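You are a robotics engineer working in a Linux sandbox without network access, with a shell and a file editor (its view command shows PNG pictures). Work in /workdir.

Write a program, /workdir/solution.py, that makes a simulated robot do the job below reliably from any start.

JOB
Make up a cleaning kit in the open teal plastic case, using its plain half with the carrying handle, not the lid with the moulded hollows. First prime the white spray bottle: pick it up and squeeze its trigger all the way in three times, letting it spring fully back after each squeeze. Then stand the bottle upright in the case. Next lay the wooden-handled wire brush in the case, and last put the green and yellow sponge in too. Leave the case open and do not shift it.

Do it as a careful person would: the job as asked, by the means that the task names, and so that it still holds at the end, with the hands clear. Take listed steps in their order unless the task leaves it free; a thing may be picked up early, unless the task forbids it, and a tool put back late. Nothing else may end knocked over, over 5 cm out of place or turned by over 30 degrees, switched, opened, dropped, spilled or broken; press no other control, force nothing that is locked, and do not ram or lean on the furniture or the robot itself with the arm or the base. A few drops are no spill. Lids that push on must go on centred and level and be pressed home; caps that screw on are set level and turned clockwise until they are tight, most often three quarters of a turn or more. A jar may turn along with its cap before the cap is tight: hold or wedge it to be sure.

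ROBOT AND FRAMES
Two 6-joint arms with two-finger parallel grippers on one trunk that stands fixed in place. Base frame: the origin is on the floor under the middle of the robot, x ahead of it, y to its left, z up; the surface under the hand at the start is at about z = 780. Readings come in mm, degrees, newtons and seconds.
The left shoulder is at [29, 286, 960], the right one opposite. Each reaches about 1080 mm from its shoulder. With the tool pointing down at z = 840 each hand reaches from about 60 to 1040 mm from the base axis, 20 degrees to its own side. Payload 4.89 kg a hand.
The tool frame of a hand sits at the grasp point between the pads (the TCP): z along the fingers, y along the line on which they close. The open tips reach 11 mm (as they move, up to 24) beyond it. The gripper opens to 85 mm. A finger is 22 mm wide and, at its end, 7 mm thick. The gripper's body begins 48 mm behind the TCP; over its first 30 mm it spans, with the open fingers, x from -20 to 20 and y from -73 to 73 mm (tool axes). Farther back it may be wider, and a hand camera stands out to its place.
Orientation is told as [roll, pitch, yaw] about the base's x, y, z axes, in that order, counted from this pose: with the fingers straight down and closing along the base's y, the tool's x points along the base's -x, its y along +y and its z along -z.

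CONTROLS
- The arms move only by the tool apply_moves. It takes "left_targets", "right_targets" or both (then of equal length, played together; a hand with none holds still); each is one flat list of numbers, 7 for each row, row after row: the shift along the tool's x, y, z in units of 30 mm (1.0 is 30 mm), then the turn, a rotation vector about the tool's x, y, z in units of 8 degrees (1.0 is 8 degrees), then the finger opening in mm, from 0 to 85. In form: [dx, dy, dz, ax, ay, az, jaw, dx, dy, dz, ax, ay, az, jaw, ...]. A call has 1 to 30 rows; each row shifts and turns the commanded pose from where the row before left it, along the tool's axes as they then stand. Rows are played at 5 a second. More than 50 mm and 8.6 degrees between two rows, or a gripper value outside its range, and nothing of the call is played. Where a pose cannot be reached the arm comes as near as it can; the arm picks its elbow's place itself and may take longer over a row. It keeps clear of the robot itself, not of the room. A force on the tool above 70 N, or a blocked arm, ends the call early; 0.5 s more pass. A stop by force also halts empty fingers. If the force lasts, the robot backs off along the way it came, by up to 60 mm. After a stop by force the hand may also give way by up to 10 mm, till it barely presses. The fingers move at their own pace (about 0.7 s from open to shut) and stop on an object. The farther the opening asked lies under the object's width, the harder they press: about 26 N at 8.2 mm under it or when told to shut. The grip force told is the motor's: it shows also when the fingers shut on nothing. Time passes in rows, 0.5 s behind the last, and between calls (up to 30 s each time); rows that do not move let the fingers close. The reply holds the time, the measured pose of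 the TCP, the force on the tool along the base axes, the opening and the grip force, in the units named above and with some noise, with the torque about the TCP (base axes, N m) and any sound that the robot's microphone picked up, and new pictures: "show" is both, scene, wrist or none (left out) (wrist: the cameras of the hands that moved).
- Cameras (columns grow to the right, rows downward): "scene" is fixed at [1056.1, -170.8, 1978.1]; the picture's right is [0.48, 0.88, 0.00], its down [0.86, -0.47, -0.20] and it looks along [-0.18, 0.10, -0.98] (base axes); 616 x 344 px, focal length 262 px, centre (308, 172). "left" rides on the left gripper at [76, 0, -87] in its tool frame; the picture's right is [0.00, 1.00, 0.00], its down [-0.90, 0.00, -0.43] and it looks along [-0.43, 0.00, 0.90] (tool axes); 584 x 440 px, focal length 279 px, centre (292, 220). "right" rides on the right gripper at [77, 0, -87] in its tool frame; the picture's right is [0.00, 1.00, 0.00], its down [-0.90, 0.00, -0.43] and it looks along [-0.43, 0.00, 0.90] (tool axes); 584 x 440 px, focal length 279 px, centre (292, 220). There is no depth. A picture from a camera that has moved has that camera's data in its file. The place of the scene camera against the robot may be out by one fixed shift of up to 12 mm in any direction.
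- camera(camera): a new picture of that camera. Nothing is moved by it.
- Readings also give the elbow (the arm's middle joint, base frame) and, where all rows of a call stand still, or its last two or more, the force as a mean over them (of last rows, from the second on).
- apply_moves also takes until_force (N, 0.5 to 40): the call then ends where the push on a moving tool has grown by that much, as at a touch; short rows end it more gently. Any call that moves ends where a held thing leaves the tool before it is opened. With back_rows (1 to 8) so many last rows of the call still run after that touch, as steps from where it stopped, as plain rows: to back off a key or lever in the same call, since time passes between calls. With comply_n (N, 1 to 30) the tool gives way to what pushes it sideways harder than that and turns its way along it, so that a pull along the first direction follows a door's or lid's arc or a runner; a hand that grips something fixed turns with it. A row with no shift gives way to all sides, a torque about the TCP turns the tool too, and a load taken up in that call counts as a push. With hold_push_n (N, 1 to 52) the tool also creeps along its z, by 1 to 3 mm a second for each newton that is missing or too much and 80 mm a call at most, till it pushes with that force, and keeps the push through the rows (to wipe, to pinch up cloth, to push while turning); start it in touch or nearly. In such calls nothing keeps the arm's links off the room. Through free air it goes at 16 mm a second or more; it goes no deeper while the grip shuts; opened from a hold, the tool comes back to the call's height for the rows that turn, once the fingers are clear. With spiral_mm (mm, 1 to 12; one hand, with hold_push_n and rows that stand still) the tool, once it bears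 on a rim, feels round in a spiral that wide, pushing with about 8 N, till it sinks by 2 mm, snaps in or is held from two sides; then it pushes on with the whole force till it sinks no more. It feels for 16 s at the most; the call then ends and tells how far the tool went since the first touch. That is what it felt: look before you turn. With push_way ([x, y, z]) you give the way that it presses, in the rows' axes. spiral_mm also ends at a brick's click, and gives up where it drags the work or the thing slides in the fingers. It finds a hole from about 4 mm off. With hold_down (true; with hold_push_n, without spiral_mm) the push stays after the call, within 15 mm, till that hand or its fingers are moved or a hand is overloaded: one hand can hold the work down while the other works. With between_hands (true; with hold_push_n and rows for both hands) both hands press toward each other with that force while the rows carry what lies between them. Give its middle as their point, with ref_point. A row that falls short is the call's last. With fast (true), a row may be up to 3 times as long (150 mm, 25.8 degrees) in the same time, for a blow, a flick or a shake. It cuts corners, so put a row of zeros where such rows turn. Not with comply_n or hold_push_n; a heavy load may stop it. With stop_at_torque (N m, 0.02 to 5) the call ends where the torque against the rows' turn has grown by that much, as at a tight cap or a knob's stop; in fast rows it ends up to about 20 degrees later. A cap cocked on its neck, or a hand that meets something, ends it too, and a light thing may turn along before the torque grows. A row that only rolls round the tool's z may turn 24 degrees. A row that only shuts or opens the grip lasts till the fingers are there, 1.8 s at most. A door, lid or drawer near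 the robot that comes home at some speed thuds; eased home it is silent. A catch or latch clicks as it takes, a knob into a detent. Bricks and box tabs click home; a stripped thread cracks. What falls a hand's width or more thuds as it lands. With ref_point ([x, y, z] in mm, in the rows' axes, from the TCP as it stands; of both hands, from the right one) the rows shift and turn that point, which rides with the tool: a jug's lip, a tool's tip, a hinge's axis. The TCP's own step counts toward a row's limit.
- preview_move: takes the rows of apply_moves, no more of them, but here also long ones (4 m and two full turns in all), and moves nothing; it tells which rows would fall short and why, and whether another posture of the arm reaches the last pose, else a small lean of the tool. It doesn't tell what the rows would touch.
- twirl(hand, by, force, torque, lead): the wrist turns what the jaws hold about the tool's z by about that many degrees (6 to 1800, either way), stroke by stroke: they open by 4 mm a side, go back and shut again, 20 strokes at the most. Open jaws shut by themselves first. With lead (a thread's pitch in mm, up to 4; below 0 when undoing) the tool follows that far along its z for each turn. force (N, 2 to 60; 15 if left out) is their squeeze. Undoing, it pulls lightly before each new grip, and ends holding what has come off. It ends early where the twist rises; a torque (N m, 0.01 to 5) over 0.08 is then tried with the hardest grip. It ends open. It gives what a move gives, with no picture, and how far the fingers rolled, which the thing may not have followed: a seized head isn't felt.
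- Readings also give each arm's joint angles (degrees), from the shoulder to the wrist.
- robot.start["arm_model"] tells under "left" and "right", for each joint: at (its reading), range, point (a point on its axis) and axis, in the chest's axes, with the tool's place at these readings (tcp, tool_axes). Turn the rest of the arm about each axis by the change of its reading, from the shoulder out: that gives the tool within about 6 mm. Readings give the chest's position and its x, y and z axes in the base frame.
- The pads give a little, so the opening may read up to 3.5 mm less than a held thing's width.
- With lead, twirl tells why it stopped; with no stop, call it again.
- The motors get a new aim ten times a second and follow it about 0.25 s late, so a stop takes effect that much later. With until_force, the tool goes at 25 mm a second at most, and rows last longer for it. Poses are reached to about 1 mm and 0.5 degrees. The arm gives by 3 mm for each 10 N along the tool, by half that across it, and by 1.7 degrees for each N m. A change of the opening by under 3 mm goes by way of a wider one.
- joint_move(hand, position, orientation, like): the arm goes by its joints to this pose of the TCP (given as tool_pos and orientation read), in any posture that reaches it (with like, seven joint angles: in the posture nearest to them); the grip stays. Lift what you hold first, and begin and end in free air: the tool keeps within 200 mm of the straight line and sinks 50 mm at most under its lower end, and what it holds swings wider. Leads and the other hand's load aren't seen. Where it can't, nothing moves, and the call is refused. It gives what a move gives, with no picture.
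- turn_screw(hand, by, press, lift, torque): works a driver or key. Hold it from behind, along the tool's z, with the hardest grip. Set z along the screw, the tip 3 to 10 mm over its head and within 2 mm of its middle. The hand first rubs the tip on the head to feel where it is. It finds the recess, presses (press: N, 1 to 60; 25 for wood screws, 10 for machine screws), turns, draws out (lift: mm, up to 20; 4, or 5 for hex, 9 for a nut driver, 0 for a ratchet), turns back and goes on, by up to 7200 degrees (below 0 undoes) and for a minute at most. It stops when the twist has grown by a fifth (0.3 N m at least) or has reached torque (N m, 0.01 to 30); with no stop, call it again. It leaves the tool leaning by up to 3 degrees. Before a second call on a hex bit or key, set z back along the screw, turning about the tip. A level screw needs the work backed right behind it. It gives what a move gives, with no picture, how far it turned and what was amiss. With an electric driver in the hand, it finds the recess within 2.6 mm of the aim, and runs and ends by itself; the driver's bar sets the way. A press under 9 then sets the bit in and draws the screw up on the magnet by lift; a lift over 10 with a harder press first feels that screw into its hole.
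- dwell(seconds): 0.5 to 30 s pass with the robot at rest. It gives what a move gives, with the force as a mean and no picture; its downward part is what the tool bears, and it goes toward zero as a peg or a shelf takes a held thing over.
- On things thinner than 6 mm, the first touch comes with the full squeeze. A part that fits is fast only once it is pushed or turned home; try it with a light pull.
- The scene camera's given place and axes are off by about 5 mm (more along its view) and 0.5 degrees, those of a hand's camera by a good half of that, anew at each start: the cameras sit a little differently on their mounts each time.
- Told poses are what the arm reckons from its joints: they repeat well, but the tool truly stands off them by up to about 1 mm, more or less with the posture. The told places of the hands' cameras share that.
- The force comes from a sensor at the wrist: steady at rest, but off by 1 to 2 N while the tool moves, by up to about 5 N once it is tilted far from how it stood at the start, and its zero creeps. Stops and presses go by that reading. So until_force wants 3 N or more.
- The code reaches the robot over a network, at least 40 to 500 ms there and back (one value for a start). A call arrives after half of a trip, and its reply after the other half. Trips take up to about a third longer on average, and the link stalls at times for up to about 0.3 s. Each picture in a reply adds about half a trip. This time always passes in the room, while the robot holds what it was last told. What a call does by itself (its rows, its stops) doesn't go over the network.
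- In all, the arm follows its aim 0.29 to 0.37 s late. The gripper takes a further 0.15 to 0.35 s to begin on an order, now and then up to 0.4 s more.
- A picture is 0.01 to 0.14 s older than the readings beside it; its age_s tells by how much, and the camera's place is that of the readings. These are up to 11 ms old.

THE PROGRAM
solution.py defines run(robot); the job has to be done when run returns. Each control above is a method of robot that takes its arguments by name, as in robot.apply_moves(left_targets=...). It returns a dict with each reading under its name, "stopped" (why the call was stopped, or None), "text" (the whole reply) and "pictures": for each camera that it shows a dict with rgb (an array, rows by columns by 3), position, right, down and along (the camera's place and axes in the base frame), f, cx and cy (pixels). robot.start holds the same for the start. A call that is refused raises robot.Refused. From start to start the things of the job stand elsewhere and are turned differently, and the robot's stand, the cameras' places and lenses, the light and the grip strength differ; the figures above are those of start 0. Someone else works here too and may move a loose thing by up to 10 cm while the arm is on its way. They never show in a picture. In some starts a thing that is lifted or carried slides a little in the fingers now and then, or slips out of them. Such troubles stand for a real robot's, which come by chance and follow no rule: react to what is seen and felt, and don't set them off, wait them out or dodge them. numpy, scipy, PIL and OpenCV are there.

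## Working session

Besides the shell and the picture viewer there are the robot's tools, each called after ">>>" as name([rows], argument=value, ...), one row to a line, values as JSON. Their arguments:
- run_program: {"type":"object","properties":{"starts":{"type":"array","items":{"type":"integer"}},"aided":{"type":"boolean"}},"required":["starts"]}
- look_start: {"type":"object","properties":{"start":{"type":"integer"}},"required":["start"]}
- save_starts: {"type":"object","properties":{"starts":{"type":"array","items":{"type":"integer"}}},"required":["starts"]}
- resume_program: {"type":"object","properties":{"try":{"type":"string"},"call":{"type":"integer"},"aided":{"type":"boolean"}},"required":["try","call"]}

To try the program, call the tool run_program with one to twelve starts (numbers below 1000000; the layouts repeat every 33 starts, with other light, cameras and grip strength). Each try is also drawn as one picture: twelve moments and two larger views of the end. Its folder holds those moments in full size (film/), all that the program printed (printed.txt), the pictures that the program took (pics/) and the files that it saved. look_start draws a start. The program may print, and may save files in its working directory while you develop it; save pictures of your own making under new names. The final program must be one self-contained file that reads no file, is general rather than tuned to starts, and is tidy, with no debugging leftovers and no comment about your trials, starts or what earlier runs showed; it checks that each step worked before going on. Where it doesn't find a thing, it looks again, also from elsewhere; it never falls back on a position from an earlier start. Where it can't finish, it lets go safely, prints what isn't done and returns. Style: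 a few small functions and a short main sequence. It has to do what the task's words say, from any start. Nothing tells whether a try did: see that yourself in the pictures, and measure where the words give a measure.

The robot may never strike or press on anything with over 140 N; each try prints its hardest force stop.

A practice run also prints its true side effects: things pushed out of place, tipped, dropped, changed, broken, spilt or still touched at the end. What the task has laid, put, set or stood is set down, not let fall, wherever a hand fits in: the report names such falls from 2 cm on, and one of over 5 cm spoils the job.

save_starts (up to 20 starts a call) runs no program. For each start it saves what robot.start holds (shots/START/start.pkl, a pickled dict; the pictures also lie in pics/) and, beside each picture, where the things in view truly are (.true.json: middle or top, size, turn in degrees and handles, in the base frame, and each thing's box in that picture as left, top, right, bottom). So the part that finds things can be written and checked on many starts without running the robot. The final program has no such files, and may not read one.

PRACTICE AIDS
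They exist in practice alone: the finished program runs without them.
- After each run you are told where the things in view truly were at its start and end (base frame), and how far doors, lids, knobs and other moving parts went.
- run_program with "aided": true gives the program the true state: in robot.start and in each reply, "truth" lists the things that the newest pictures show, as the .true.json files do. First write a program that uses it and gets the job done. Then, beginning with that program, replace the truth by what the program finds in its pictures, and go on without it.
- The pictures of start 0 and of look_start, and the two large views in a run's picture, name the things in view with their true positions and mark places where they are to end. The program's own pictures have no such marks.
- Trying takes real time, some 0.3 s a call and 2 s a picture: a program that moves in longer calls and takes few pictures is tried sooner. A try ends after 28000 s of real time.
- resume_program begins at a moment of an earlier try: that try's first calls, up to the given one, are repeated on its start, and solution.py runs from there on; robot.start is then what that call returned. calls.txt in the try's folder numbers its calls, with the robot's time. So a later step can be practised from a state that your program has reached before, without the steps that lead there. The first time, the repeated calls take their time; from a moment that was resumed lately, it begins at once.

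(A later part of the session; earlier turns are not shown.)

```bash
cd /workdir; cat src/d_plan.py src/e_cell.py
```

```text
# ---------------------------------------------------------------- reach and clearance

# Boxes (x0, x1, y0, y1, z0, z1) that the arms and what they carry have to keep off.
SOLIDS = {
    "bottle": [(-54, 54, -30, 30, 0, 150), (-44, 58, -18, 18, 150, 271)],
    "fallen bottle": [(0, 150, -54, 54, 0, 60), (150, 271, -58, 58, 10, 47)],
    "brush": [(-135, 135, -16, 16, 0, 40)],
    "sponge": [(-48, 48, -33, 33, 0, 32)],
    "tester": [(-152, 152, -102, 102, 0, 76)],
    "obstacle": [(-50, 50, -50, 50, 0, 60)],
    "case": [(-180, -155, -250, 0, 0, 72), (155, 180, -250, 0, 0, 72), (-180, 180, -250, -230, 0, 72),
             (-180, 180, -250, -212, 0, 60), (-60, 60, -290, -250, 0, 62), (132, 180, -128, 0, 0, 58),
             (-180, 180, -22, 20, 0, 73), (-180, 180, 20, 255, 0, 94),
             (-160, -100, 240, 283, 0, 135), (100, 160, 240, 283, 0, 135)],
}
FLOOR = np.array([0, -116, 8])          # the middle of the plain half's floor in the case's frame
HOVER = 90.0                            # the hand comes down on things from this far above
LIFT = 50.0                             # things are carried this high over the bare bench
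ROOMY = 20.0                            # more room than this counts no better
TIGHT = 4.0                             # less room than this is avoided
LAST_RESORT = -10.0                     # the boxes and balls are generous, so this may still fit


def tool(hand_pose):
    """Tool frame for (x, y, z, heading, tilt)."""
    hand_pose = np.asarray(hand_pose, float)
    return frame(hand_pose[..., :3], hand_pose[..., 3], -hand_pose[..., 4]) * [-1, 1, -1, 1]


def shifted(pose, up=0, back=0):
    moved = pose.copy()
    moved[..., :3, 3] += np.array([0, 0, up]) - back * pose[..., :3, 2]
    return moved


def shoulder(hand):
    return np.array([60, 420 * SIDE[hand], 960.0])


def arm_plane(hand, pose):
    """The wrist's place, and the heading of the upright plane in which the arm bends."""
    wrist = pose[..., :3, 3] - 242 * pose[..., :3, 2]
    span = wrist - shoulder(hand)
    swing = np.arcsin(134 / np.maximum(np.hypot(span[..., 0], span[..., 1]), 134))
    return wrist, heading(span) + SIDE[hand] * np.degrees(swing)


def hand_pose_of(hand, pose):
    """(x, y, z, heading, tilt) of tool frames, with the heading that the wrist can roll to."""
    plane = arm_plane(hand, pose)[1]
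    ahead = np.cross(pose[..., :3, 1], [0, 0, 1])
    tilt = np.degrees(np.arctan2((ahead * pose[..., :3, 2]).sum(-1), -pose[..., 2, 2]))
    return np.concatenate([pose[..., :3, 3], np.stack([plane + wrap(heading(ahead) - plane), tilt], -1)], -1)


def winding(starts, goals):
    """A price, in mm of room, for turning the right hand far between two tool frames."""
    return ((hand_pose_of("right", goals) - hand_pose_of("right", starts))[..., 3] / 100) ** 2


def moved_balls(pose, balls):
    centres = apply(pose, balls[:, :3])
    return np.concatenate([centres, np.broadcast_to(balls[:, 3:], centres.shape[:-1] + (1,))], -1)


def hand_balls(jaw):
    """Balls (x, y, z, radius) that cover the camera, the gripper's body and its fingers."""
    half, out = jaw / 2, 13 * (1 - (jaw / 85) ** 2)
    finger = [(x, half + 6, z + out, 8) for x in (-5, 5) for z in (3, -10, -23)]
    finger += [(x, half + 20, out - 45, 12) for x in (-4, 4)] + [(0, half / 2 + 41, -58, 12), (0, 56, -76, 14)]
    body = [(80, 0, -100, 24), (0, 0, -122, 44), (-42, 0, -100, 24), (0, 0, -80, 32), (0, 0, -180, 44)]
    return np.array(body + finger + [(x, -y, z, r) for x, y, z, r in finger], float)


def thing_balls(name):
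    """Balls that fill out a loose thing."""
    centres = np.vstack([grid(np.linspace(x0 + 13, x1 - 13, (x1 - x0) // 20), [y0 + 13, y1 - 13],
                              np.linspace(z0 + 13, z1 - 13, 1 + (z1 - z0) // 50))
                         for x0, x1, y0, y1, z0, z1 in SOLIDS[name]])
    return np.insert(centres, 3, 13, axis=1)


def arm_balls(hand, pose, jaw):
    """Balls that cover the arm at these tool frames, and its margin to its own limits and the bench."""
    wrist, plane = arm_plane(hand, pose)
    out, left = np.moveaxis(frame(yaw=plane)[..., :3, :2], -1, 0)
    link = np.cross(pose[..., :3, 2], left)
    link /= np.linalg.norm(link, axis=-1, keepdims=True)
    bend = wrist - 100 * link + 134 * SIDE[hand] * left
    span = bend - shoulder(hand)
    stretch = np.linalg.norm(span, axis=-1, keepdims=True)
    along = (stretch ** 2 + 425 ** 2 - 392 ** 2) / (2 * stretch)
    rise = np.sqrt(np.maximum(425 ** 2 - along ** 2, 0))
    elbow = shoulder(hand) + (along * span + rise * np.cross(span, left)) / stretch
    links = [wrist, wrist - 100 * link] + [bend + share * (elbow - bend) for share in (0, .2, .4, .6, .8, 1)]
    links = np.insert(np.stack(links, -2), 3, 62, axis=-1)
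    balls = np.concatenate([moved_balls(pose, hand_balls(jaw)), links], -2)
    roll = np.degrees(np.arccos(np.clip(-(pose[..., :3, 0] * link).sum(-1), -1, 1)))
    splay = np.degrees(np.arcsin(np.abs((pose[..., :3, 2] * left).sum(-1))))
    own_gap = (np.linalg.norm(balls[..., :2, :3] - bend[..., None, :], axis=-1) - balls[..., :2, 3]).min(-1) - 60
    height = np.where(balls[..., 3] > 20, balls[..., 2] - balls[..., 3] - BENCH - 15, ROOMY).min(-1)
    limits = [816 - stretch[..., 0], stretch[..., 0] - 300, 4 * (174 - roll), 4 * (71 - splay), own_gap, height]
    return balls, np.min(limits, 0)


def box_gap(points, low, high):
    beyond = np.maximum(low - points, points - high)
    return np.linalg.norm(np.maximum(beyond, 0), axis=-1) + np.minimum(beyond.max(-1), 0)


def clearance(balls, things):
    """The least gap between each set of balls and the things."""
    gap = np.full(balls.shape[:-1], ROOMY)
    for name, pose in things.items():
        boxes = np.array(SOLIDS[name], float)
        local = (balls[..., :3] - pose[:3, 3]) @ pose[:3, :3]
        margin = balls[..., 3:] + ROOMY
        near = ((local > boxes[:, ::2].min(0) - margin) & (local < boxes[:, 1::2].max(0) + margin)).all(-1)
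        gaps = np.min([box_gap(local[near], box[::2], box[1::2]) for box in boxes], 0) - balls[..., 3][near]
        gap[near] = np.minimum(gap[near], gaps)
    return gap.min(-1)


def room(hand, poses, jaw, things):
    """The margin that the arm has to everything at each of these tool frames."""
    balls, margin = arm_balls(hand, poses, jaw)
    near = margin > LAST_RESORT
    margin[near] = np.minimum(margin[near], clearance(balls[near], things))
    return margin


# ---------------------------------------------------------------- planning

def grasps(height, tilts, ahead):
    """Tool frames in a thing's frame: closing across it, the camera on either side."""
    return tool([(x, 0, height, turn, tilt * (-1 if turn else 1))
                 for tilt in tilts for x in ahead(tilt) for turn in (0, 180)])


GRASPS = {"bottle": grasps(255, range(-70, 71, 10), lambda tilt: [max(-3, -tilt / 4)]),
          "fallen bottle": grasps(33, range(-30, 21, 10), lambda tilt: [208 + tilt / 10]),
          "brush": grasps(33, range(-40, 41, 10), lambda tilt: [20 - tilt / 10, -55 - tilt / 10]),
          "sponge": grasps(25, range(-40, 41, 10), lambda tilt: [-tilt / 5])}
# Finger openings: on the way to a thing, to grip it, the least and most it then reads, to let it go.
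Jaws = namedtuple("Jaws", "take grip least most release")
JAWS = {"bottle": Jaws(70, 10, 19, 29, 60), "fallen bottle": Jaws(52, 10, 22, 38, 50),
        "brush": Jaws(54, 6, 15, 40, 44), "sponge": Jaws(85, 50, 46, 60, 74)}
SKEWS = {"bottle": (0, -10, 10, -20, 20, -30, 30, -40, 40), "brush": (0,), "sponge": (0,)}
ORDER = ("bottle", "brush", "sponge")


def awkwardness(holds, failed):
    """A price, in mm of room, for holding a thing off its middle, with a leaning hand, or as failed before."""
    alike = sum(holds[:, :3, 0] @ hold[:3, 0] > .9 for hold in failed)
    return np.abs(holds[:, 0, 3]) / 15 + holds[:, 2, 2] + 1 + 15 * alike


def without(things, name):
    return {other: pose for other, pose in things.items() if other != name}


def working_room(hand, name, places, holds, things, jaw):
    """Margin for coming straight down to a thing at each place (rows) with each hold (columns)."""
    poses, others = places[:, None] @ holds, without(things, name)
    margin = room(hand, poses, jaw, others)
    for up in (HOVER, HOVER / 2):
        near = margin > LAST_RESORT
        margin[near] = np.minimum(margin[near], room(hand, shifted(poses[near], up), jaw, others))
    return margin


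def berths(name, holds, things):
    """Places along either side of the case's floor, and the right arm's margin for each with each hold."""
    if name == "brush":
        spots = grid(range(-12, 13, 6), np.r_[-61:-26:6, 25:44:6], [0, -4, 4, -8, 8, 180, 176, 184, 172, 188])
    else:
        spots = grid(np.r_[-110:-29:10, 30:111:10], np.r_[-56:-25:10, 23:59:7], range(0, 360, 15))
    places = things["case"] @ frame(FLOOR + np.insert(spots[:, :2], 2, 0, axis=1), spots[:, 2])
    own = clearance(moved_balls(places, thing_balls(name)), without(things, name))
    places, own = places[own > 0], own[own > 0]
    return places, np.minimum(working_room("right", name, places, holds, things, JAWS[name].release), own[:, None])


def plan_berths(names, holds, things):
    """Places for the first of these things, with margins that allow for those that follow it."""
    places, margin = berths(names[0], holds, things)
    chosen = np.argsort(-np.minimum(margin.max(1, initial=-99), 14) + 3 * CHANCE.random(len(margin)))[:300]
    places, margin = places[chosen], margin[chosen]
    stages, outlook = [(names[0], places)], np.full(len(places), ROOMY)
    for name, count in zip(names[1:], (150, 400) if len(names) > 2 else (1500,)):
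        spots, fits = berths(name, GRASPS[name], without(things, names[0]))
        chosen = np.argsort(-np.minimum(fits, 14).ravel() + 6 * CHANCE.random(fits.size))[:count]
        spot, hold = np.unravel_index(chosen, fits.shape)
        balls = np.concatenate([arm_balls("right", spots[spot] @ GRASPS[name][hold], JAWS[name].release)[0],
                                moved_balls(spots[spot], thing_balls(name))], 1)
        outlook = np.minimum(outlook[..., None], fits[spot, hold])
        for axis, (earlier, poses) in enumerate(stages):
            gaps = np.array([clearance(balls, {earlier: pose}) for pose in poses])
            outlook = np.minimum(outlook, np.expand_dims(gaps, tuple(k for k in range(len(stages)) if k != axis)))
        stages.append((name, spots[spot]))
    outlook = outlook.max(tuple(range(1, outlook.ndim)), initial=-99)
    return places, np.minimum(margin, outlook[:, None] + 3)


# ---------------------------------------------------------------- the robot

# Pairs of hand poses, left and right, from which the bench is seen.
LOOKOUTS = [((560, 220, 1300, -5, 12), (620, -260, 1300, 5, 12)),
            ((690, 170, 1270, -25, 25), (700, -380, 1270, 25, 20)),
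            ((450, 330, 1270, 15, 5), (520, -150, 1300, 30, 5))]


class Trouble(Exception):
    """A step did not work out; the message says what was noticed."""


def route(waypoints, pace=1.0):
    """Tool frames, one for each row, along straight legs that start and end gently."""
    poses = [waypoints[0]]
    for start, end in zip(waypoints, waypoints[1:]):
        size = max(np.linalg.norm((end - start)[:3]) / 42, np.linalg.norm((end - start)[3:]) / 6.5)
        poses += list(start + eased(int(np.ceil(1.5 * size / pace)))[1:, None] * (end - start))
    return tool(poses)


def arcs(start, goal, centre):
    """Spots that lead round a point by either side, each with the share of the hand's turn made by then."""
    first, last = heading(start[:2] - centre), heading(goal[:2] - centre)
    for sweep, radius, early in product((last - first) % 360 - np.array([0, 360]), (140, 180, 230), (0, .5)):
        spots = centre + radius * frame(yaw=first + sweep * np.array([.3, .55, .8]))[:, :2, 0]
        yield spots, np.array([[early], [early + .5], [1]])


def detours(start, goal, things):
    """Lists of waypoints from one hand pose to another: straight, with a step, over the top, or round about."""
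    yield [start, goal]
    for share in (.2, .35, .5, .65):
        step = start + share * (goal - start)
        yield [start, *(np.r_[step[:2], z, step[3:]] for z in (start[2], max(start[2], goal[2]))), goal]
    rounds = [([spot], .5) for spot in grid((550, 700, 850, 950), (-550, -300, -150, 0, 150, 300, 550))]
    if "bottle" in things:
        rounds += arcs(start, goal, things["bottle"][:2, 3])
    for height in max(start[2], goal[2], BENCH + 100) + np.array([0, 25, 50, 90, 150, 230, 320]):
        ends = [np.r_[pose[:2], height, pose[3:]] for pose in (start, goal)]
        yield [start, *ends, goal]
        for (spots, shares), before, after in product(rounds, ([], ends[:1]), ([], ends[1:])):
            stops = np.c_[spots, [height] * len(spots), np.atleast_2d(start[3:] + shares * (goal - start)[3:])]
            yield [start, *before, *stops, *after, goal]


def expense(way):
    """The length of a way; its high parts count for more, since a load would fall farther from there."""
    way = np.array(way)
    height = (way[1:, 2] + way[:-1, 2]) / 2 - way[:, 2].min()
    return np.linalg.norm(np.diff(way, axis=0), axis=1) @ (1 + height / 500)


def jiggled(way):
    """The way with one of its stops moved a little; a simple way gets one more stop for this."""
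    way, stop = np.array(way), CHANCE.integers(1, max(len(way) - 1, 2))
    if len(way) < 5:
        way = np.insert(way, stop + 1 if len(way) > 2 else 1, way[stop], axis=0)
    way[stop] += CHANCE.normal(0, (25, 25, 15, 10, 2))
    return way


class Cell:
    """The robot and what it knows of its surroundings."""

    def __init__(self, robot):
        self.robot, self.readings = robot, dict(robot.start)
        pictures = robot.start["pictures"]
        self.wood = {camera: View(picture).wood for camera, picture in pictures.items()}
        self.camera_error = {hand: camera_error(pictures[hand], self.pose(hand)) for hand in SIDE}
        self.jaw = {hand: 85.0 for hand in SIDE}
        self.things = {}        # name: pose, of what stands on the bench or in the case
        self.loads = {}         # hand: (name, hold), of what is held
        self.failed_holds = {name: [] for name in ORDER}
        self.looks = dict(LOOKS)
        self.overview = []      # the views of the last survey
        self.lookouts = cycle(LOOKOUTS)
        self.packed, self.dropped, self.squeezes = set(), set(), 0

    def pose(self, hand):
        return frame(self.readings[f"{hand}_tool_pos"], *self.readings[f"{hand}_orientation"][::-1]) * [-1, 1, -1, 1]

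    def width(self, hand):
        return self.readings[f"{hand}_grip_width"]

    def load_pose(self, hand):
        return self.pose(hand) @ np.linalg.inv(self.loads[hand][1])

    def arm(self, hand):
        return arm_balls(hand, self.pose(hand), self.width(hand))[0]

    def look(self, camera):
        """A new view, in which the robot's own arms count as unseen."""
        picture = dict(self.robot.camera(camera=camera)["pictures"][camera])
        if camera in SIDE:
            picture["position"] = picture["position"] - self.pose(camera)[:3, :3] @ self.camera_error[camera]
        view = View(picture, self.wood[camera], .06)
        self.wood[camera] = view.wood
        for hand in SIDE:
            view.hide(self.arm(hand))
        return view

    def play(self, hand, poses, jaws, **options):
        """Send the hand through these tool frames. Tells whether it got to the last of them."""
        jaws = np.broadcast_to(jaws, len(poses))
        self.jaw[hand] = jaws[-1]
        for first in range(0, len(poses), 30):
            part = poses[first:first + 30]
            steps = np.linalg.inv([self.pose(hand), *part[:-1]]) @ part
            turns = Rotation.from_matrix(steps[:, :3, :3]).as_rotvec(degrees=True)
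            rows = np.c_[steps[:, :3, 3] / 30, turns / 8, jaws[first:first + 30]].ravel().tolist()
            reply = self.robot.apply_moves(**{f"{hand}_targets": rows}, **options)
            self.readings.update(reply)
            self.check_loads()
            missed = np.abs(self.pose(hand) - part[-1])
            if reply["stopped"] or missed[:3, 3].max() > 10 or missed[:3, :3].max() > .06:
                return False
        return True

    def check_loads(self):
        """Notice a thing that has left the fingers, and reckon with it below them."""
        for hand, (name, _) in list(self.loads.items()):
            if self.readings[f"{hand}_grasp_force"] < 1.5:
                self.readings.update(self.robot.dwell(seconds=1))
            if self.readings[f"{hand}_grasp_force"] < 1.5:
                self.things[name] = levelled(self.load_pose(hand), BENCH)
                self.dropped.add(name)
                del self.loads[hand]
                raise Trouble(f"the {name} is no longer between the fingers")

    def grip(self, hand, jaw):
        for _ in range(2):
            if self.play(hand, self.pose(hand)[None], jaw):
                return

    def follow(self, hand, poses, jaw=None):
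        if not self.play(hand, poses, self.jaw[hand] if jaw is None else jaw):
            raise Trouble(f"the {hand} arm did not get where it was sent ({self.readings['stopped']})")

    def line(self, hand, goal, pace):
        return route(hand_pose_of(hand, np.array([self.pose(hand), goal])), pace)

    def go(self, hand, goal):
        self.follow(hand, self.line(hand, goal, .7))

    def feel(self, hand, goal, slack):
        """Move slowly towards a tool frame till something is touched; tell how far short that is.

        A touch more than `slack` before the goal counts only when it is felt twice."""
        short = np.inf
        while True:
            arrived = self.play(hand, self.line(hand, goal, .25), self.jaw[hand], until_force=4)
            before, short = short, np.linalg.norm((goal - self.pose(hand))[:3, 3])
            if arrived or short < slack or before - short < 4:
                return short

    def way_room(self, hand, poses, jaw):
        """The margin of the arm and its load at each of these tool frames."""
        other, things = OTHER[hand], dict(self.things)
        if other in self.loads:
            things[self.loads[other][0]] = self.load_pose(other)
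        balls, margin = arm_balls(hand, poses, jaw)
        if hand in self.loads:
            name, hold = self.loads[hand]
            load = moved_balls(poses @ np.linalg.inv(hold), thing_balls(name))
            margin = np.minimum(margin, (load[..., 2] - load[..., 3]).min(-1) - BENCH)
            balls = np.concatenate([balls, load], 1)
        flat, mate = balls.reshape(-1, 4), self.arm(other)
        apart = (cdist(flat[:, :3], mate[:, :3]) - flat[:, 3:] - mate[:, 3]).reshape(len(poses), -1).min(1)
        return np.min([margin, clearance(balls, things), apart], 0)

    def find_way(self, hand, start, goal, jaw):
        """Waypoints of a short way between two hand poses that keeps clear of everything."""
        ends = tool([start, goal])
        at_ends = self.way_room(hand, ends, jaw)

        def surplus(poses, wanted=12):
            """The least room beyond what is wanted; close to a tight end, less has to do."""
            away = np.linalg.norm((poses[:, None] - ends)[..., :3, :] * [100, 100, 100, 1], axis=(2, 3))
            feasible = (at_ends - 1 + np.maximum(away - 50, 0) / 6).min(1)
            return (self.way_room(hand, poses, jaw) - np.minimum(feasible, wanted)).min()

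        best, most = None, -np.inf
        for way in chain(sorted(detours(start, goal, self.things), key=expense), (jiggled(best) for _ in range(500))):
            glance = tool(np.vstack([np.linspace(*leg, 3) for leg in zip(way, way[1:])]))
            if surplus(glance) > most and (spare := surplus(route(way, .6))) > most:
                best, most = way, spare
            if most >= 0:
                break
        if surplus(route(best, .6), 0) < -2:
            raise Trouble(f"no clear way for the {hand} arm")
        return best

    def travel(self, hand, goal, jaw=None):
        """Move to a tool frame. Fingers that are to open do so only there."""
        jaw = jaw or self.jaw[hand]
        width = self.width(hand) if hand in self.loads else min(self.width(hand), jaw)
        way = self.find_way(hand, *hand_pose_of(hand, np.array([self.pose(hand), goal])), width)
        self.follow(hand, route(way, .7 if hand in self.loads else 1), min(jaw, self.jaw[hand]))
        if jaw > self.jaw[hand]:
            self.grip(hand, jaw)

    def park(self, hand):
        self.travel(hand, tool((430, 480 * SIDE[hand], 1200, 0, 0)), 85)

    def withdraw(self, hand):
        """Draw the empty hand out upwards or backwards, whichever has more room."""
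        here = self.pose(hand)
        ways = [self.line(hand, goal, .5) for goal in (shifted(here, up=HOVER), shifted(here, back=HOVER))]
        way = max(ways, key=lambda way: self.way_room(hand, way, self.width(hand)).mean())
        self.play(hand, way, self.jaw[hand])
```

```bash
cd /workdir; cat src/f_steps.py
```

```text
# ---------------------------------------------------------------- finding things

def unpacked(cell):
    return [name for name in ORDER if name not in cell.packed]


def over_floor(cell, name, pose):
    """Whether a thing at this pose is within the walls of the case's plain half, seen from above."""
    middle = thing_balls(name)[:, :3].mean(0)
    x, y, _ = apply(np.linalg.inv(cell.things["case"]) @ pose, [middle])[0] - FLOOR
    return abs(x) < 150 and abs(y) < 105


def search_fallen(cell, name, spots):
    """The best fit of a thing that has fallen: it may lie any way up, or lean on something."""
    spots = spots[np.linalg.norm(spots - cell.things[name][:3, 3], axis=1) < 400]
    spots = np.vstack([spots + [0, 0, up] for up in (0, 35, 70)])
    fit = best_fit(search(parts, cell.overview, spots) for parts in [LOOKS[name], *TOPPLED[name]])
    if fit.pose is None:
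        return fit
    leaning = refine(fit.parts, fit.pose, cell.overview, LEANING)
    ground = BENCH + FLOOR[2] * over_floor(cell, name, leaning.pose)
    level = refine(fit.parts, levelled(leaning.pose, ground), cell.overview)
    return level if level.evidence > .8 * leaning.evidence else leaning


def find(cell, name, share=.15):
    """Look for a thing all over the bench. Tells whether at least this share of it shows."""
    spacing = 10 if name in ORDER else 25
    spots = grid(np.arange(350, 1250, spacing), np.arange(-700, 700, spacing), [BENCH])
    fit = search_fallen(cell, name, spots) if name in cell.dropped else search(LOOKS[name], cell.overview, spots)
    if not convincing(fit, 150, share):
        return False
    cell.things[name] = refine(fit.parts, fit.pose, cell.overview, steps=(2, 1)).pose
    cell.looks[name] = fit.parts
    return True


def measure(cell, name, view):
    """Correct a thing's pose from close by."""
    fit = refine(cell.looks[name], cell.things[name], [view])
    if not convincing(fit) or np.abs(apply(fit.pose - cell.things[name], thing_balls(name)[:, :3])).max() > 30:
        raise Trouble(f"the {name} is not where it was expected")
    cell.things[name] = fit.pose


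def inspect_case(cell):
    """Look down into the case with the empty right hand, and see that what was packed is still there."""
    middle = apply(cell.things["case"], [FLOOR])[0]
    bearing = heading(middle - shoulder("right"))
    away = frame(yaw=bearing)[:2, 0]
    poses = tool([(*(middle[:2] - gap * away), 1170, bearing, gap / 10) for gap in range(80, 481, 40)])
    cell.travel("right", poses[np.argmax(room("right", poses, 85, cell.things) >= ROOMY)], 85)
    view = cell.look("right")
    measure(cell, "case", view)
    cell.overview.append(view.discount_floor())
    for name in sorted(cell.packed):
        fit = refine(cell.looks[name], cell.things[name], [view])
        if fit.evidence < -.2 * fit.area or not over_floor(cell, name, fit.pose):
            cell.packed.remove(name)
            cell.dropped.add(name)


def survey(cell):
    """Find all that is not yet packed, looking from other places for anything that does not show."""
    cell.overview, found = [], set()
    for share in (.4, .3, .15):     # a poor match has to do only after the looks from elsewhere
        lookout = dict(zip(SIDE, next(cell.lookouts)))
        for hand in sorted(SIDE, key=lambda hand: SIDE[hand] * cell.pose(hand)[1, 3]):      # the inner one first
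            cell.travel(hand, tool(lookout[hand]), 85)
        cell.overview += [cell.look(camera).discount_floor() for camera in ("left", "right", "scene")]
        if "case" not in found and find(cell, "case"):
            found.add("case")
            inspect_case(cell)
        if "case" in found:
            found |= {name for name in unpacked(cell) if name not in found and find(cell, name, share)}
        missing = [name for name in ("case", *unpacked(cell)) if name not in found]
        if not missing:
            find(cell, "tester")    # it only stands in the way
            return
    raise Trouble(f"cannot see the {missing[0]}")


def free_places(cell, name, spots, yaws):
    """Those of these places for a thing where the bench is bare."""
    places = frame(np.insert(spots, 2, BENCH, axis=1)[:, None], yaws).reshape(-1, 4, 4)
    x0, x1, y0, y1 = SOLIDS[name][0][:4]
    ground = apply(places, grid(np.linspace(x0 - 25, x1 + 25, 11), np.linspace(y0 - 25, y1 + 25, 5), [0]))
    bare = (np.max([view.sample("wood", ground) for view in cell.overview], 0) > 0).mean(-1) > .85
    places = places[bare & (clearance(moved_balls(places, thing_balls(name)), without(cell.things, name)) >= ROOMY)]
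    if not len(places):
        raise Trouble(f"no free place on the bench for the {name}")
    return places


# ---------------------------------------------------------------- handling things

def take_hold(cell, hand, name, hold, skew=0):
    """Grip a thing after a last look at it. Closing the fingers turns a skewed one square."""
    jaws = JAWS[name]
    cell.park(OTHER[hand])
    cell.travel(hand, shifted(cell.things[name] @ frame(yaw=skew) @ hold, HOVER), jaws.take)
    measure(cell, name, cell.look(hand))
    grasp = cell.things[name] @ frame(yaw=skew) @ hold
    cell.go(hand, shifted(grasp, HOVER))
    if cell.feel(hand, grasp, 4) > 8:
        raise Trouble(f"the fingers met something on the way down to the {name}")
    cell.grip(hand, jaws.grip)
    if not jaws.least < cell.width(hand) < jaws.most or cell.readings[f"{hand}_grasp_force"] < 1.5:
        raise Trouble(f"the fingers did not close properly on the {name}")


def pick_up(cell, hand, name, hold, skew=0):
    take_hold(cell, hand, name, hold, skew)
    cell.loads[hand] = name, hold
    del cell.things[name]
    cell.go(hand, shifted(cell.pose(hand), LIFT))


def set_down(cell, hand, place):
    """Lower the load until it rests at this place, let go, and see that it stays."""
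    name, hold = cell.loads[hand]
    goal, above = place @ hold, cell.pose(hand)[2, 3] - (place @ hold)[2, 3]
    cell.go(hand, shifted(goal, above))
    if cell.feel(hand, shifted(goal, -15), 22) > 55:
        cell.things["obstacle"] = place
        cell.go(hand, shifted(goal, above))
        raise Trouble(f"the {name} met something on the way down")
    del cell.loads[hand]
    cell.things[name] = place
    cell.dropped.add(name)          # till it has been seen to stay
    cell.grip(hand, max(JAWS[name].release, cell.width(hand) + 12))
    cell.go(hand, shifted(goal, HOVER))
    measure(cell, name, cell.look(hand))
    cell.dropped.remove(name)


def rising(lying, swing, steps):
    """Poses of the fallen bottle as it is raised over its foot and swung round meanwhile."""
    share, slope = eased(steps), np.degrees(np.arcsin(lying[2, 0]))
    return levelled(lying, lying[2, 3]) @ frame((0, 0, 0), swing * share ** 2, -slope - (90 - slope) * share)


def stand_up(cell):
    """Take the fallen bottle by its collar and stand it on its foot."""
    name, others = "fallen bottle", without(cell.things, "bottle")

    def margin(plan):
        hand, hold, swing = plan
        bottles = rising(cell.things["bottle"], swing, 10)
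        poses = bottles @ hold
        poses = np.array([shifted(poses[0], HOVER), *poses, shifted(poses[-1], back=HOVER)])
        return min(room(hand, poses, JAWS[name].take, others).min(),
                   clearance(moved_balls(bottles[3:], thing_balls(name)), others).min()) - abs(swing) / 20

    hand, hold, swing = max(product(SIDE, GRASPS[name], range(-135, 136, 15)), key=margin)
    if margin((hand, hold, swing)) < 2 * LAST_RESORT:
        raise Trouble("neither hand can stand the fallen bottle up")
    cell.things[name], cell.looks[name] = cell.things.pop("bottle"), cell.looks["bottle"]
    try:
        take_hold(cell, hand, name, hold)
        cell.follow(hand, rising(cell.things[name], swing, 45) @ hold)
        cell.grip(hand, JAWS[name].release)
        cell.go(hand, shifted(cell.pose(hand), back=HOVER))
    finally:
        cell.things["bottle"] = rising(cell.things.pop(name), swing, 2)[-1] @ ON_ITS_SIDE[0]


def worth(margin):
    """Room is worth having up to a point, while a tight fit counts heavily against a plan."""
    return np.minimum(margin, 14) + 5 * np.minimum(margin - TIGHT, 0)


def bring_round(cell, name, holds, fitness, least):
    """Move a thing to a free place where the right hand gets it better, if that gives over `least` of room."""
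    things, jaw, skews = cell.things, JAWS[name].take, np.array(SKEWS[name])
    places = free_places(cell, name, grid(range(520, 801, 40), range(-240, 201, 40)), np.arange(0, 360, 20))
    onward = np.minimum(working_room("right", name, places, holds, things, jaw), fitness + 8).max(1)
    effort = np.linalg.norm((places - things[name])[:, :3], axis=1) @ [.5, 0, 0, .003]
    effort = effort[:, None] + awkwardness(GRASPS[name], cell.failed_holds[name])
    plans = []
    for hand in SIDE:
        taking = working_room(hand, name, things[name] @ frame(yaw=skews), GRASPS[name], things, jaw)
        ease = taking - np.abs(skews)[:, None] / 4
        putting = np.minimum(working_room(hand, name, places, GRASPS[name], things, jaw), onward[:, None])
        merit = worth(ease.max(0)) + worth(putting - 6) - effort
        place, hold = np.unravel_index(merit.argmax(), merit.shape)
        skew = ease[:, hold].argmax()
        margin = min(taking[skew, hold], putting[place, hold])
        plans.append((merit.max(), margin, hand, GRASPS[name][hold], skews[skew], places[place]))
    _, margin, hand, hold, skew, place = max(plans, key=lambda plan: plan[0])
    if margin > least:
        pick_up(cell, hand, name, hold, skew)
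        cell.travel(hand, shifted(place @ hold, LIFT))
        set_down(cell, hand, place)


def fetch(cell, name):
    """Get a thing into the right hand, held in a way that suits the case."""
    holds = GRASPS[name]
    if name == "bottle":        # leave the trigger free, and the wrist free to turn without meeting its camera
        holds = holds[(holds[:, 0, 2] > -.01) & (holds[:, 2, 0] > -.7)]
    places, fits = plan_berths(unpacked(cell), holds, cell.things)
    fitness = fits.max(0, initial=-99)

    def best_hold():
        taking = working_room("right", name, cell.things[name][None], holds, cell.things, JAWS[name].take)[0]
        turning = winding(cell.things[name] @ holds, places[:, None] @ holds)
        merit = (worth(np.minimum(fits, taking)) - turning).max(0, initial=-999)
        best = np.argmax(merit + (fitness + taking) / 20 - awkwardness(holds, cell.failed_holds[name]))
        return holds[best], min(fitness[best], taking[best])

    hold, margin = best_hold()
    if margin < min(fitness.max() - 2, 6):
        bring_round(cell, name, holds, fitness, max(margin + 2, LAST_RESORT))
        hold, margin = best_hold()
    if margin < LAST_RESORT:
        raise Trouble(f"no room to get the {name} into the case")
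    pick_up(cell, "right", name, hold)


def stow(cell, name):
    """Set the thing in the right hand down in the case, leaving room for those that follow."""
    hold = cell.loads["right"][1]
    places, margin = plan_berths(unpacked(cell), hold[None], cell.things)
    if margin.max(initial=-99) < LAST_RESORT:
        raise Trouble(f"no room in the case for the {name} as it is held")
    place = places[(worth(margin[:, 0]) - winding(cell.pose("right"), places @ hold)).argmax()]
    cell.travel("right", shifted(place @ hold, HOVER))
    set_down(cell, "right", place)
    cell.packed.add(name)


# ---------------------------------------------------------------- priming

def pinch_frame(ahead, back=0):
    """The left hand's frame in the bottle's, with the collar and the trigger between its pads."""
    return shifted(tool((ahead, 0, 205, -90, 85)), back=back)


def priming_place(cell):
    """A place just above the bench where both hands get at the bottle and the nozzle points away."""
    hold = cell.loads["right"][1]
    places = free_places(cell, "bottle", grid(range(500, 861, 30), range(-240, 241, 30)), np.arange(-40, 71, 10))
    places = np.concatenate([shifted(places, LIFT + up) for up in (0, 60, 120)])
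    margins = [room("left", places @ pinch_frame(15, back), 85, cell.things) for back in (0, 60, 120)]
    margin = np.min([room("right", places @ hold, 30, cell.things), *margins], 0)
    effort = np.linalg.norm(places[:, :3, 3] - [650, -60, BENCH], axis=1) / 50 + places[:, 2, 3] / 10
    effort += np.abs(heading(places[:, :3, 0]) - 20) / 17 + winding(cell.pose("right"), places @ hold)
    return places[(worth(margin - 4) - effort).argmax()]


def straighten(cell, place):
    """See with the left camera how the bottle has slid or swung between the pads, and make up for it."""
    fit = refine(NECK_AND_TRIGGER, cell.load_pose("right"), [cell.look("left")], BETWEEN_PADS, (8, 4, 2, 1, .5))
    hold = np.linalg.inv(fit.pose) @ cell.pose("right")
    if not convincing(fit):
        raise Trouble("the bottle does not sit in the hand as expected")
    cell.loads["right"] = "bottle", hold
    if hold[2, 3] > 270:
        raise Trouble("the bottle has slid down to the fingertips")
    cell.go("right", place @ hold)


def squeeze(cell):
    """Pinch the trigger home against the collar in one stroke, the rear pad nearly still, and let it spring back."""
    ready, home = (cell.load_pose("right") @ pinch_frame(ahead, back) for ahead, back in ((15, 7), (10, 10)))
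    if cell.feel("left", ready, 0) > 4:
        raise Trouble("the left hand met something on its way to the trigger")
    cell.grip("left", 63)
    cell.play("left", home[None], 35)
    cell.grip("left", 35)
    went_home = 44 < cell.width("left") < 55
    cell.squeezes += went_home
    cell.play("left", ready[None], 85)
    cell.grip("left", 85)
    if not went_home or cell.width("left") < 80:
        raise Trouble("the trigger did not go all the way in and out")


def prime(cell):
    place = priming_place(cell)
    aside = place @ pinch_frame(15, 120)
    cell.travel("right", place @ cell.loads["right"][1])
    cell.travel("left", aside, 85)
    straighten(cell, place)
    while cell.squeezes < 3:
        squeeze(cell)
        cell.go("left", aside)
        straighten(cell, place)
    cell.park("left")


# ---------------------------------------------------------------- the job

def put_aside(cell, hand):
    """Set the load down right below the hand or, failing that, at the nearest free place."""
    name, hold = cell.loads[hand]
    cell.failed_holds[name].append(hold)
    here = cell.load_pose(hand)
    place = levelled(here, BENCH + FLOOR[2] * over_floor(cell, name, here))
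    if min(clearance(moved_balls(place, thing_balls(name)), cell.things),
           room(hand, (place @ hold)[None], JAWS[name].release, cell.things)[0]) < LAST_RESORT:
        places = free_places(cell, name, grid(range(480, 901, 30), range(-300, 301, 30)), heading(here[:3, :1].T))
        margin = working_room(hand, name, places, hold[None], cell.things, JAWS[name].release)[:, 0]
        place = places[(worth(margin) - np.linalg.norm((places - here)[:, :3, 3], axis=1) / 30).argmax()]
        cell.park(OTHER[hand])
        cell.travel(hand, shifted(place @ hold, LIFT))
    set_down(cell, hand, place)


def let_go(cell):
    """Draw the empty hands clear of the things and set down what is still held."""
    for hand in SIDE:
        if hand not in cell.loads and cell.pose(hand)[2, 3] < BENCH + 380:
            cell.grip(hand, min(cell.width(hand) + 20, 85))
            cell.withdraw(hand)
    for hand in list(cell.loads):
        put_aside(cell, hand)
    cell.things.pop("obstacle", None)


def pack(cell):
    """Do whatever is left of the job."""
    survey(cell)
    if cell.looks["bottle"] is not LOOKS["bottle"]:
        stand_up(cell)
        survey(cell)
    for name in unpacked(cell):
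        fetch(cell, name)
        if name == "bottle" and cell.squeezes < 3:
            prime(cell)
        stow(cell, name)
    inspect_case(cell)
    if unpacked(cell):
        raise Trouble(f"the {unpacked(cell)[0]} is no longer where it was put")
    cell.park("right")


def run(robot):
    cell = Cell(robot)
    for attempt in range(12):
        try:
            if attempt:
                let_go(cell)
            pack(cell)
            print("The bottle is primed and the kit is packed.")
            return
        except (Trouble, robot.Refused) as trouble:
            print(f"Setback: {trouble}.")
    with suppress(Trouble, robot.Refused):
        let_go(cell)
    print(f"Not finished: {cell.squeezes} of 3 squeezes made; not packed: {', '.join(unpacked(cell)) or 'nothing'}.")
```

>>> resume_program(try="021_start145", call=89, aided=true)

```text
start 145: the program ran to its end; ended at 394 s after 67 calls; force stops 0; side effects: none; picture: runs/022_start145/film.png
truly, at the start (base frame, mm): spray bottle middle [635.0, 0.0, 915.0], turned -180.0 degrees; spray bottle trigger middle [671.0, 0.0, 1005.0], turned to -0.0 degrees (shut 0.0, open 20.0); teal tool case top [851.0, -249.0, 788.0], turned -112.0 degrees; wire brush middle [589.0, 238.0, 800.0], turned 50.0 degrees; sponge middle [728.0, 134.0, 796.0]; tool case middle [819.0, -237.0, 816.0], turned -109.0 degrees; tester test key middle [849.0, 286.0, 852.0], slid to -0.0 (shut 0.0, open 2.0); tester run key middle [916.0, 220.0, 852.0], slid to -0.0 (shut 0.0, open 2.0); steel surface plate middle [417.0, 35.0, 786.0], turned -45.0 degrees
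truly, at the end (base frame, mm): spray bottle middle [873.0, -318.0, 923.0], turned -109.0 degrees; spray bottle trigger middle [885.0, -283.0, 1013.0], turned to -0.0 degrees (shut 0.0, open 20.0); teal tool case top [851.0, -249.0, 788.0], turned -112.0 degrees; wire brush middle [814.0, -235.0, 802.0], turned 71.0 degrees; sponge middle [907.0, -196.0, 804.0]; tool case middle [819.0, -237.0, 816.0], turned -109.0 degrees
truly, parts that move: spray bottle trigger turns from 0 (shut) to 20 (open) degrees: -0 at the start, -0 to 20 on the way, -0 at the end; tester test key slides from 0 (shut) to 2 (open) mm: -0 at the start, -0 to -0 on the way, -0 at the end; tester run key slides from 0 (shut) to 2 (open) mm: -0 at the start, -0 to -0 on the way, -0 at the end; tool case lid turns from 0 (shut) to 175 (open) degrees: 175 at the start, 175 to 175 on the way, 175 at the end; outer tool case latch turns from 0 (shut) to 100 (open) degrees: 17 at the start, 17 to 17 on the way, 17 at the end
Setback: the fingers did not close properly on the brush.
The bottle is primed and the kit is packed.
```

```bash
cd /workdir; cat dev/lg.sh; cat runs/022_start145/log.txt | cut -c1-170 | head -90
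```

```text
#!/bin/sh
# condensed log
grep -v -E "TROUBLE in (fetch|stow|bring_round|prime)|^plan_berths|snap .* scene" /workdir/runs/$1/log.txt | sed -e 's/stopped in row \([0-9]*\) ([a-z]* hand): the force on the tool.*got/TOUCH r\1/' -e 's/stopped in row \([0-9]*\) ([a-z]* hand): the held thing left.*one/LEFT r\1/' -e 's/truetilt/tt/' -e 's/  */ /g' -e 's/\. / /g' -e 's/, /,/g' | cut -c1-170
survey
   #1 t237.8 l n2 [560, 220, 1300, -5, 12] F[0.3, 0.4, 1.1] w85.2/84.8 g0.1 
   #2 t239.0 r n2 [620, -260, 1300, 5, 12] F[0.0, -0.1, 0.3] w85.2/84.8 g0.1 
   #3 snap 1 left
   #4 snap 2 right
   #5 snap 3 scene
  fit case q0.78 a73628 at [ 959. -287.  780.] -109 moved [ 1.1 -1.   0. ] -0.2 ERR [ 2. -2.  0.] yaw -0.0 pitch -0.0 truetilt 0
   #6 t243.5 r n9 [772, -266, 1170, 12, 8] F[-0.2, 0.4, 0.2] w85.2/84.8 g0.0 
   #7 snap 4 right
  fit case q0.76 a61708 at [ 957. -288.  780.] -109 moved [ 1. -2.  0.] -0.2 ERR [ 3. -4.  0.] yaw -0.2 pitch -0.0 truetilt 0
  fit bottle q0.70 a10886 at [ 871. -322.  788.] 72 moved [-1.   0.9  0. ] 1.3 ERR [-1.   0.9  0. ] yaw 1.3 pitch -0.0 truetilt 0
  fit brush~1 q0.58 a6365 at [623. 149. 786.] 26 moved [ 2.5 -1.1  6.3] -1.3 
  fit brush~1 q0.51 a6606 at [622. 149. 780.] 27 moved [-1.  0.  0.] 0.9 
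  fit brush~1 q0.51 a6606 at [622. 149. 780.] 27 moved [0. 0. 0.] 0.0 
  fit sponge q0.91 a6863 at [727. 132. 780.] -146 moved [-2. -0.  0.] 0.0 ERR [-1.7 -0.2  0. ] yaw -0.0 pitch -0.0 truetilt None
  fit tester q0.54 a27165 at [925. 297. 780.] 45 moved [-0. -0.  0.] -0.4 
fetch brush
plan_berths
  margin 11.7 cpu 5.2
take_hold right brush 0
   #8 t257.4 l n12 [432, 480, 1200, 0, 0] F[0.7, -0.7, 0.6] w85.2/84.8 g0.0 
   #9 t262.2 r n20 [571, 123, 902, 27, 0] F[0.3, -0.2, -0.2] w85.2/54.0 g0.1 
   #10 snap 5 right
  fit brush~1 q0.77 a6741 at [623. 147. 780.] 25 moved [-0. -2.  0.] -1.7 
   #11 t263.4 r n2 [572, 124, 903, 25, 0] F[-0.3, -0.6, 0.0] w85.2/54.0 g0.1 
   #12 t268.2 r n14g [573, 124, 814, 25, 0] F[0.3, -0.2, 0.0] w85.2/54.0 g0.1 
   #13 t269.8 r n1 [573, 124, 814, 25, 0] F[0.5, 0.2, 0.2] w85.2/14.0 g20.5 
TROUBLE in take_hold the fingers did not close properly on the brush
TROUBLE in fetch the fingers did not close properly on the brush
let_go
   #14 t271.1 r n1 [573, 124, 814, 25, 0] F[0.4, 0.0, 0.3] w85.2/34.4 g0.1 
   #15 t273.4 r n8 [573, 124, 904, 25, 0] F[0.0, -0.4, -0.2] w85.2/34.4 g0.0 
survey
   #16 t278.9 r n24 [697, -379, 1273, 25, 20] F[-0.3, 0.0, 0.3] w85.2/34.4 g0.1 
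   #17 t280.6 r n1 [697, -379, 1273, 25, 20] F[0.2, 0.1, 0.2] w85.2/85.2 g0.1 
   #18 t284.5 l n16 [690, 170, 1270, -25, 25] F[-0.4, 1.3, 1.8] w85.2/85.2 g0.0 
  TRUTH sponge [728. 133. 796.] -> [734. 113. 796.] yaw None tilt None
   #19 snap 6 left
   #20 snap 7 right
   #21 snap 8 scene
  fit case q0.81 a86649 at [ 958. -286.  780.] -109 moved [-1.1 -1.   0. ] 0.4 ERR [ 0.6 -3.4  0. ] yaw -0.1 pitch -0.0 truetilt 0
   #22 t288.6 r n8 [771, -265, 1170, 12, 8] F[0.1, -0.2, 0.1] w85.2/85.2 g0.0 
   #23 snap 9 right
  fit case q0.76 a61607 at [ 958. -288.  780.] -109 moved [2.1 0.  0. ] -0.2 ERR [ 2.7 -3.4  0. ] yaw -0.3 pitch -0.0 truetilt 0
  fit bottle q0.70 a10927 at [ 871. -322.  788.] 73 moved [-1.   0.9  0. ] 1.7 ERR [-1.   0.9  0. ] yaw 1.7 pitch -0.0 truetilt 0
  fit brush~1 q0.50 a5642 at [624. 136. 787.] 26 moved [-7.  -0.1  6.7] -1.3 
  fit brush~1 q0.38 a6062 at [631. 141. 780.] 27 moved [9. 1. 0.] 0.4 
  fit sponge q0.89 a8034 at [735. 113. 780.] 6 moved [3.  0.9 0. ] -0.0 ERR [ 1.3 -0.3 -0. ] yaw 0.1 pitch -0.0 truetilt None
   #24 t296.1 l n12 [451, 330, 1270, 15, 5] F[0.4, 0.4, 0.8] w85.2/85.2 g0.0 
   #25 t299.2 r n12 [520, -149, 1300, 30, 5] F[0.4, -0.4, -0.2] w85.2/85.2 g0.1 
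   #26 snap 10 left
   #27 snap 11 right
   #28 snap 12 scene
  fit brush~1 q0.51 a9663 at [628. 138. 783.] 27 moved [-0.8  1.   3. ] -0.9 
  fit brush~1 q0.48 a9717 at [630. 139. 780.] 27 moved [ 2. -0.  0.] 0.9 
  fit brush~1 q0.48 a9717 at [630. 139. 780.] 27 moved [ 0. -0.  0.] 0.0 
  fit tester q0.53 a50266 at [925. 297. 780.] 45 moved [0. 1. 0.] 0.4 
fetch brush
plan_berths
  margin 11.7 cpu 3.9
take_hold right brush 0
   #29 t312.8 l n7 [429, 480, 1199, 0, 0] F[0.3, -0.3, 0.4] w85.2/85.2 g0.1 
   #30 t317.5 r n20 [649, 148, 903, 28, -10] F[0.6, -0.1, 0.0] w85.2/54.5 g0.1 
   #31 snap 13 right
  fit brush~1 q0.72 a8760 at [629. 137. 780.] 27 moved [-2. -1.  0.] 0.0 
   #32 t318.9 r n2 [648, 147, 904, 28, -10] F[0.6, 0.1, -0.3] w85.2/54.5 g0.0 
   #33 t323.7 r n14g [646, 147, 812, 27, -10] F[0.3, 0.2, 0.0] w85.2/54.5 g0.0 
   #34 t325.7 r n1 [646, 147, 813, 27, -10] F[0.1, -0.3, 0.1] w85.2/37.2 g26.5 
   #35 t327.2 r n4 [646, 147, 863, 27, -10] F[0.5, 0.4, -1.6] w85.2/37.2 g26.5 
stow brush
plan_berths
  margin 10.8 cpu 3.4
   #36 t335.9 r n23 [821, -216, 911, 71, -10] F[0.4, 0.9, -1.0] w85.2/36.4 g26.7 
set_down right
   #37 t337.0 r n2 [821, -216, 910, 71, -10] F[0.7, 0.1, -1.1] w85.2/36.4 g26.7 
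   #38 t342.1 r n16g [821, -217, 821, 71, -10] F[0.3, 0.2, 0.4] w85.2/36.4 g27.0 stopped in row 15 (right hand): the force on the tool changed by as much as was asked; th
   #39 t343.4 r n1 [820, -218, 821, 71, -10] F[0.4, -0.1, 0.2] w85.2/48.8 g0.1 
   #40 t345.3 r n6 [820, -218, 911, 71, -10] F[0.7, -0.2, -0.4] w85.2/48.8 g0.1 
  TRUTH wire brush [630. 140. 794.] -> [ 814. -235.  802.] yaw 71.0 tilt 83
   #41 snap 14 right
  fit brush~1 q0.83 a8753 at [ 816. -237.  788.] 71 moved [ 1. -3.  0.] 0.0 
fetch sponge
plan_berths
  margin 7.0 cpu 0.2
take_hold right sponge 0
   #42 t346.8 l n2 [430, 480, 1200, 0, 0] F[0.4, -0.1, 0.5] w85.2/48.8 g0.1 
   #43 t353.4 r n29 [731, 112, 896, 186, -30] F[-0.2, -0.2, 0.6] w85.2/48.8 g0.1 
   #44 t354.9 r n1 [730, 113, 896, 186, -30] F[-0.4, 0.2, 0.3] w85.2/85.2 g0.1 
   #45 snap 15 right
  fit sponge q1.00 a10718 at [733. 114. 780.] 5 moved [-2.   1.1  0. ] -1.3 ERR [-0.7  0.8 -0. ] yaw -1.2 pitch -0.0 truetilt None
```

>>> resume_program(try="021_start152", call=82, aided=true)

```text
start 152: the program ran to its end; ended at 808 s after 198 calls; force stops 0; side effects: none; picture: runs/023_start152/film.png
truly, at the start (base frame, mm): spray bottle middle [876.0, 41.0, 915.0], turned -22.0 degrees; spray bottle trigger middle [843.0, 56.0, 1005.0], turned to -0.0 degrees (shut 0.0, open 20.0); teal tool case top [962.0, -317.0, 788.0], turned -47.0 degrees; wire brush middle [683.0, 309.0, 800.0], turned -106.0 degrees; sponge middle [764.0, 99.0, 796.0]; tool case middle [938.0, -342.0, 816.0], turned -43.0 degrees; tester test key middle [884.0, 251.0, 852.0], slid to -0.0 (shut 0.0, open 2.0); steel surface plate middle [453.0, 0.0, 786.0], turned -45.0 degrees; tester run key middle [951.0, 185.0, 852.0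], slid to -0.0 (shut 0.0, open 2.0)
truly, at the end (base frame, mm): spray bottle middle [910.0, -207.0, 923.0], turned -137.0 degrees; spray bottle trigger middle [937.0, -182.0, 1013.0], turned to -0.0 degrees (shut 0.0, open 20.0); teal tool case top [962.0, -317.0, 788.0], turned -47.0 degrees; wire brush middle [908.0, -288.0, 831.0], turned -179.0 degrees; sponge middle [764.0, 99.0, 796.0]; tool case middle [938.0, -342.0, 816.0], turned -44.0 degrees; tool case lid middle [1125.0, -147.0, 816.0], turned to 175.0 degrees (shut 0.0, open 175.0); outer tool case latch middle [1133.0, 49.0, 894.0], turned to 17.1 degrees (shut 0.0, open 100.0); inner tool case latch middle [1319.0, -127.0, 894.0], turned to 17.1 degrees (shut 0.0, open 100.0)
truly, parts that move: spray bottle trigger turns from 0 (shut) to 20 (open) degrees: -0 at the start, -0 to 20 on the way, -0 at the end; tester test key slides from 0 (shut) to 2 (open) mm: -0 at the start, -0 to -0 on the way, -0 at the end; tester run key slides from 0 (shut) to 2 (open) mm: -0 at the start, -0 to -0 on the way, -0 at the end; outer tool case latch turns from 0 (shut) to 100 (open) degrees: 17 at the start, 17 to 17.1 on the way, 17.1 at the end; tool case lid turns from 0 (shut) to 175 (open) degrees: 175 at the start, 175 to 175 on the way, 175 at the end; inner tool case latch turns from 0 (shut) to 100 (open) degrees: 17 at the start, 17 to 17.1 on the way, 17.1 at the end; grinder switch slides from 0 (shut) to 12 (open) mm: 0 at the start, 0 to 0 on the way, 0 at the end
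Setback: the fingers met something on the way down to the brush.
Setback: the brush is not where it was expected.
Setback: the brush is not where it was expected.
Setback: the brush is not where it was expected.
Setback: the brush is no longer between the fingers.
Setback: the fingers did not close properly on the brush.
Setback: the fingers did not close properly on the brush.
Setback: the fingers did not close properly on the brush.
Setback: the fingers did not close properly on the brush.
Setback: no room to get the brush into the case.
Setback: no room to get the brush into the case.
Setback: the fingers did not close properly on the brush.
Not finished: 3 of 3 squeezes made; not packed: brush, sponge.
```

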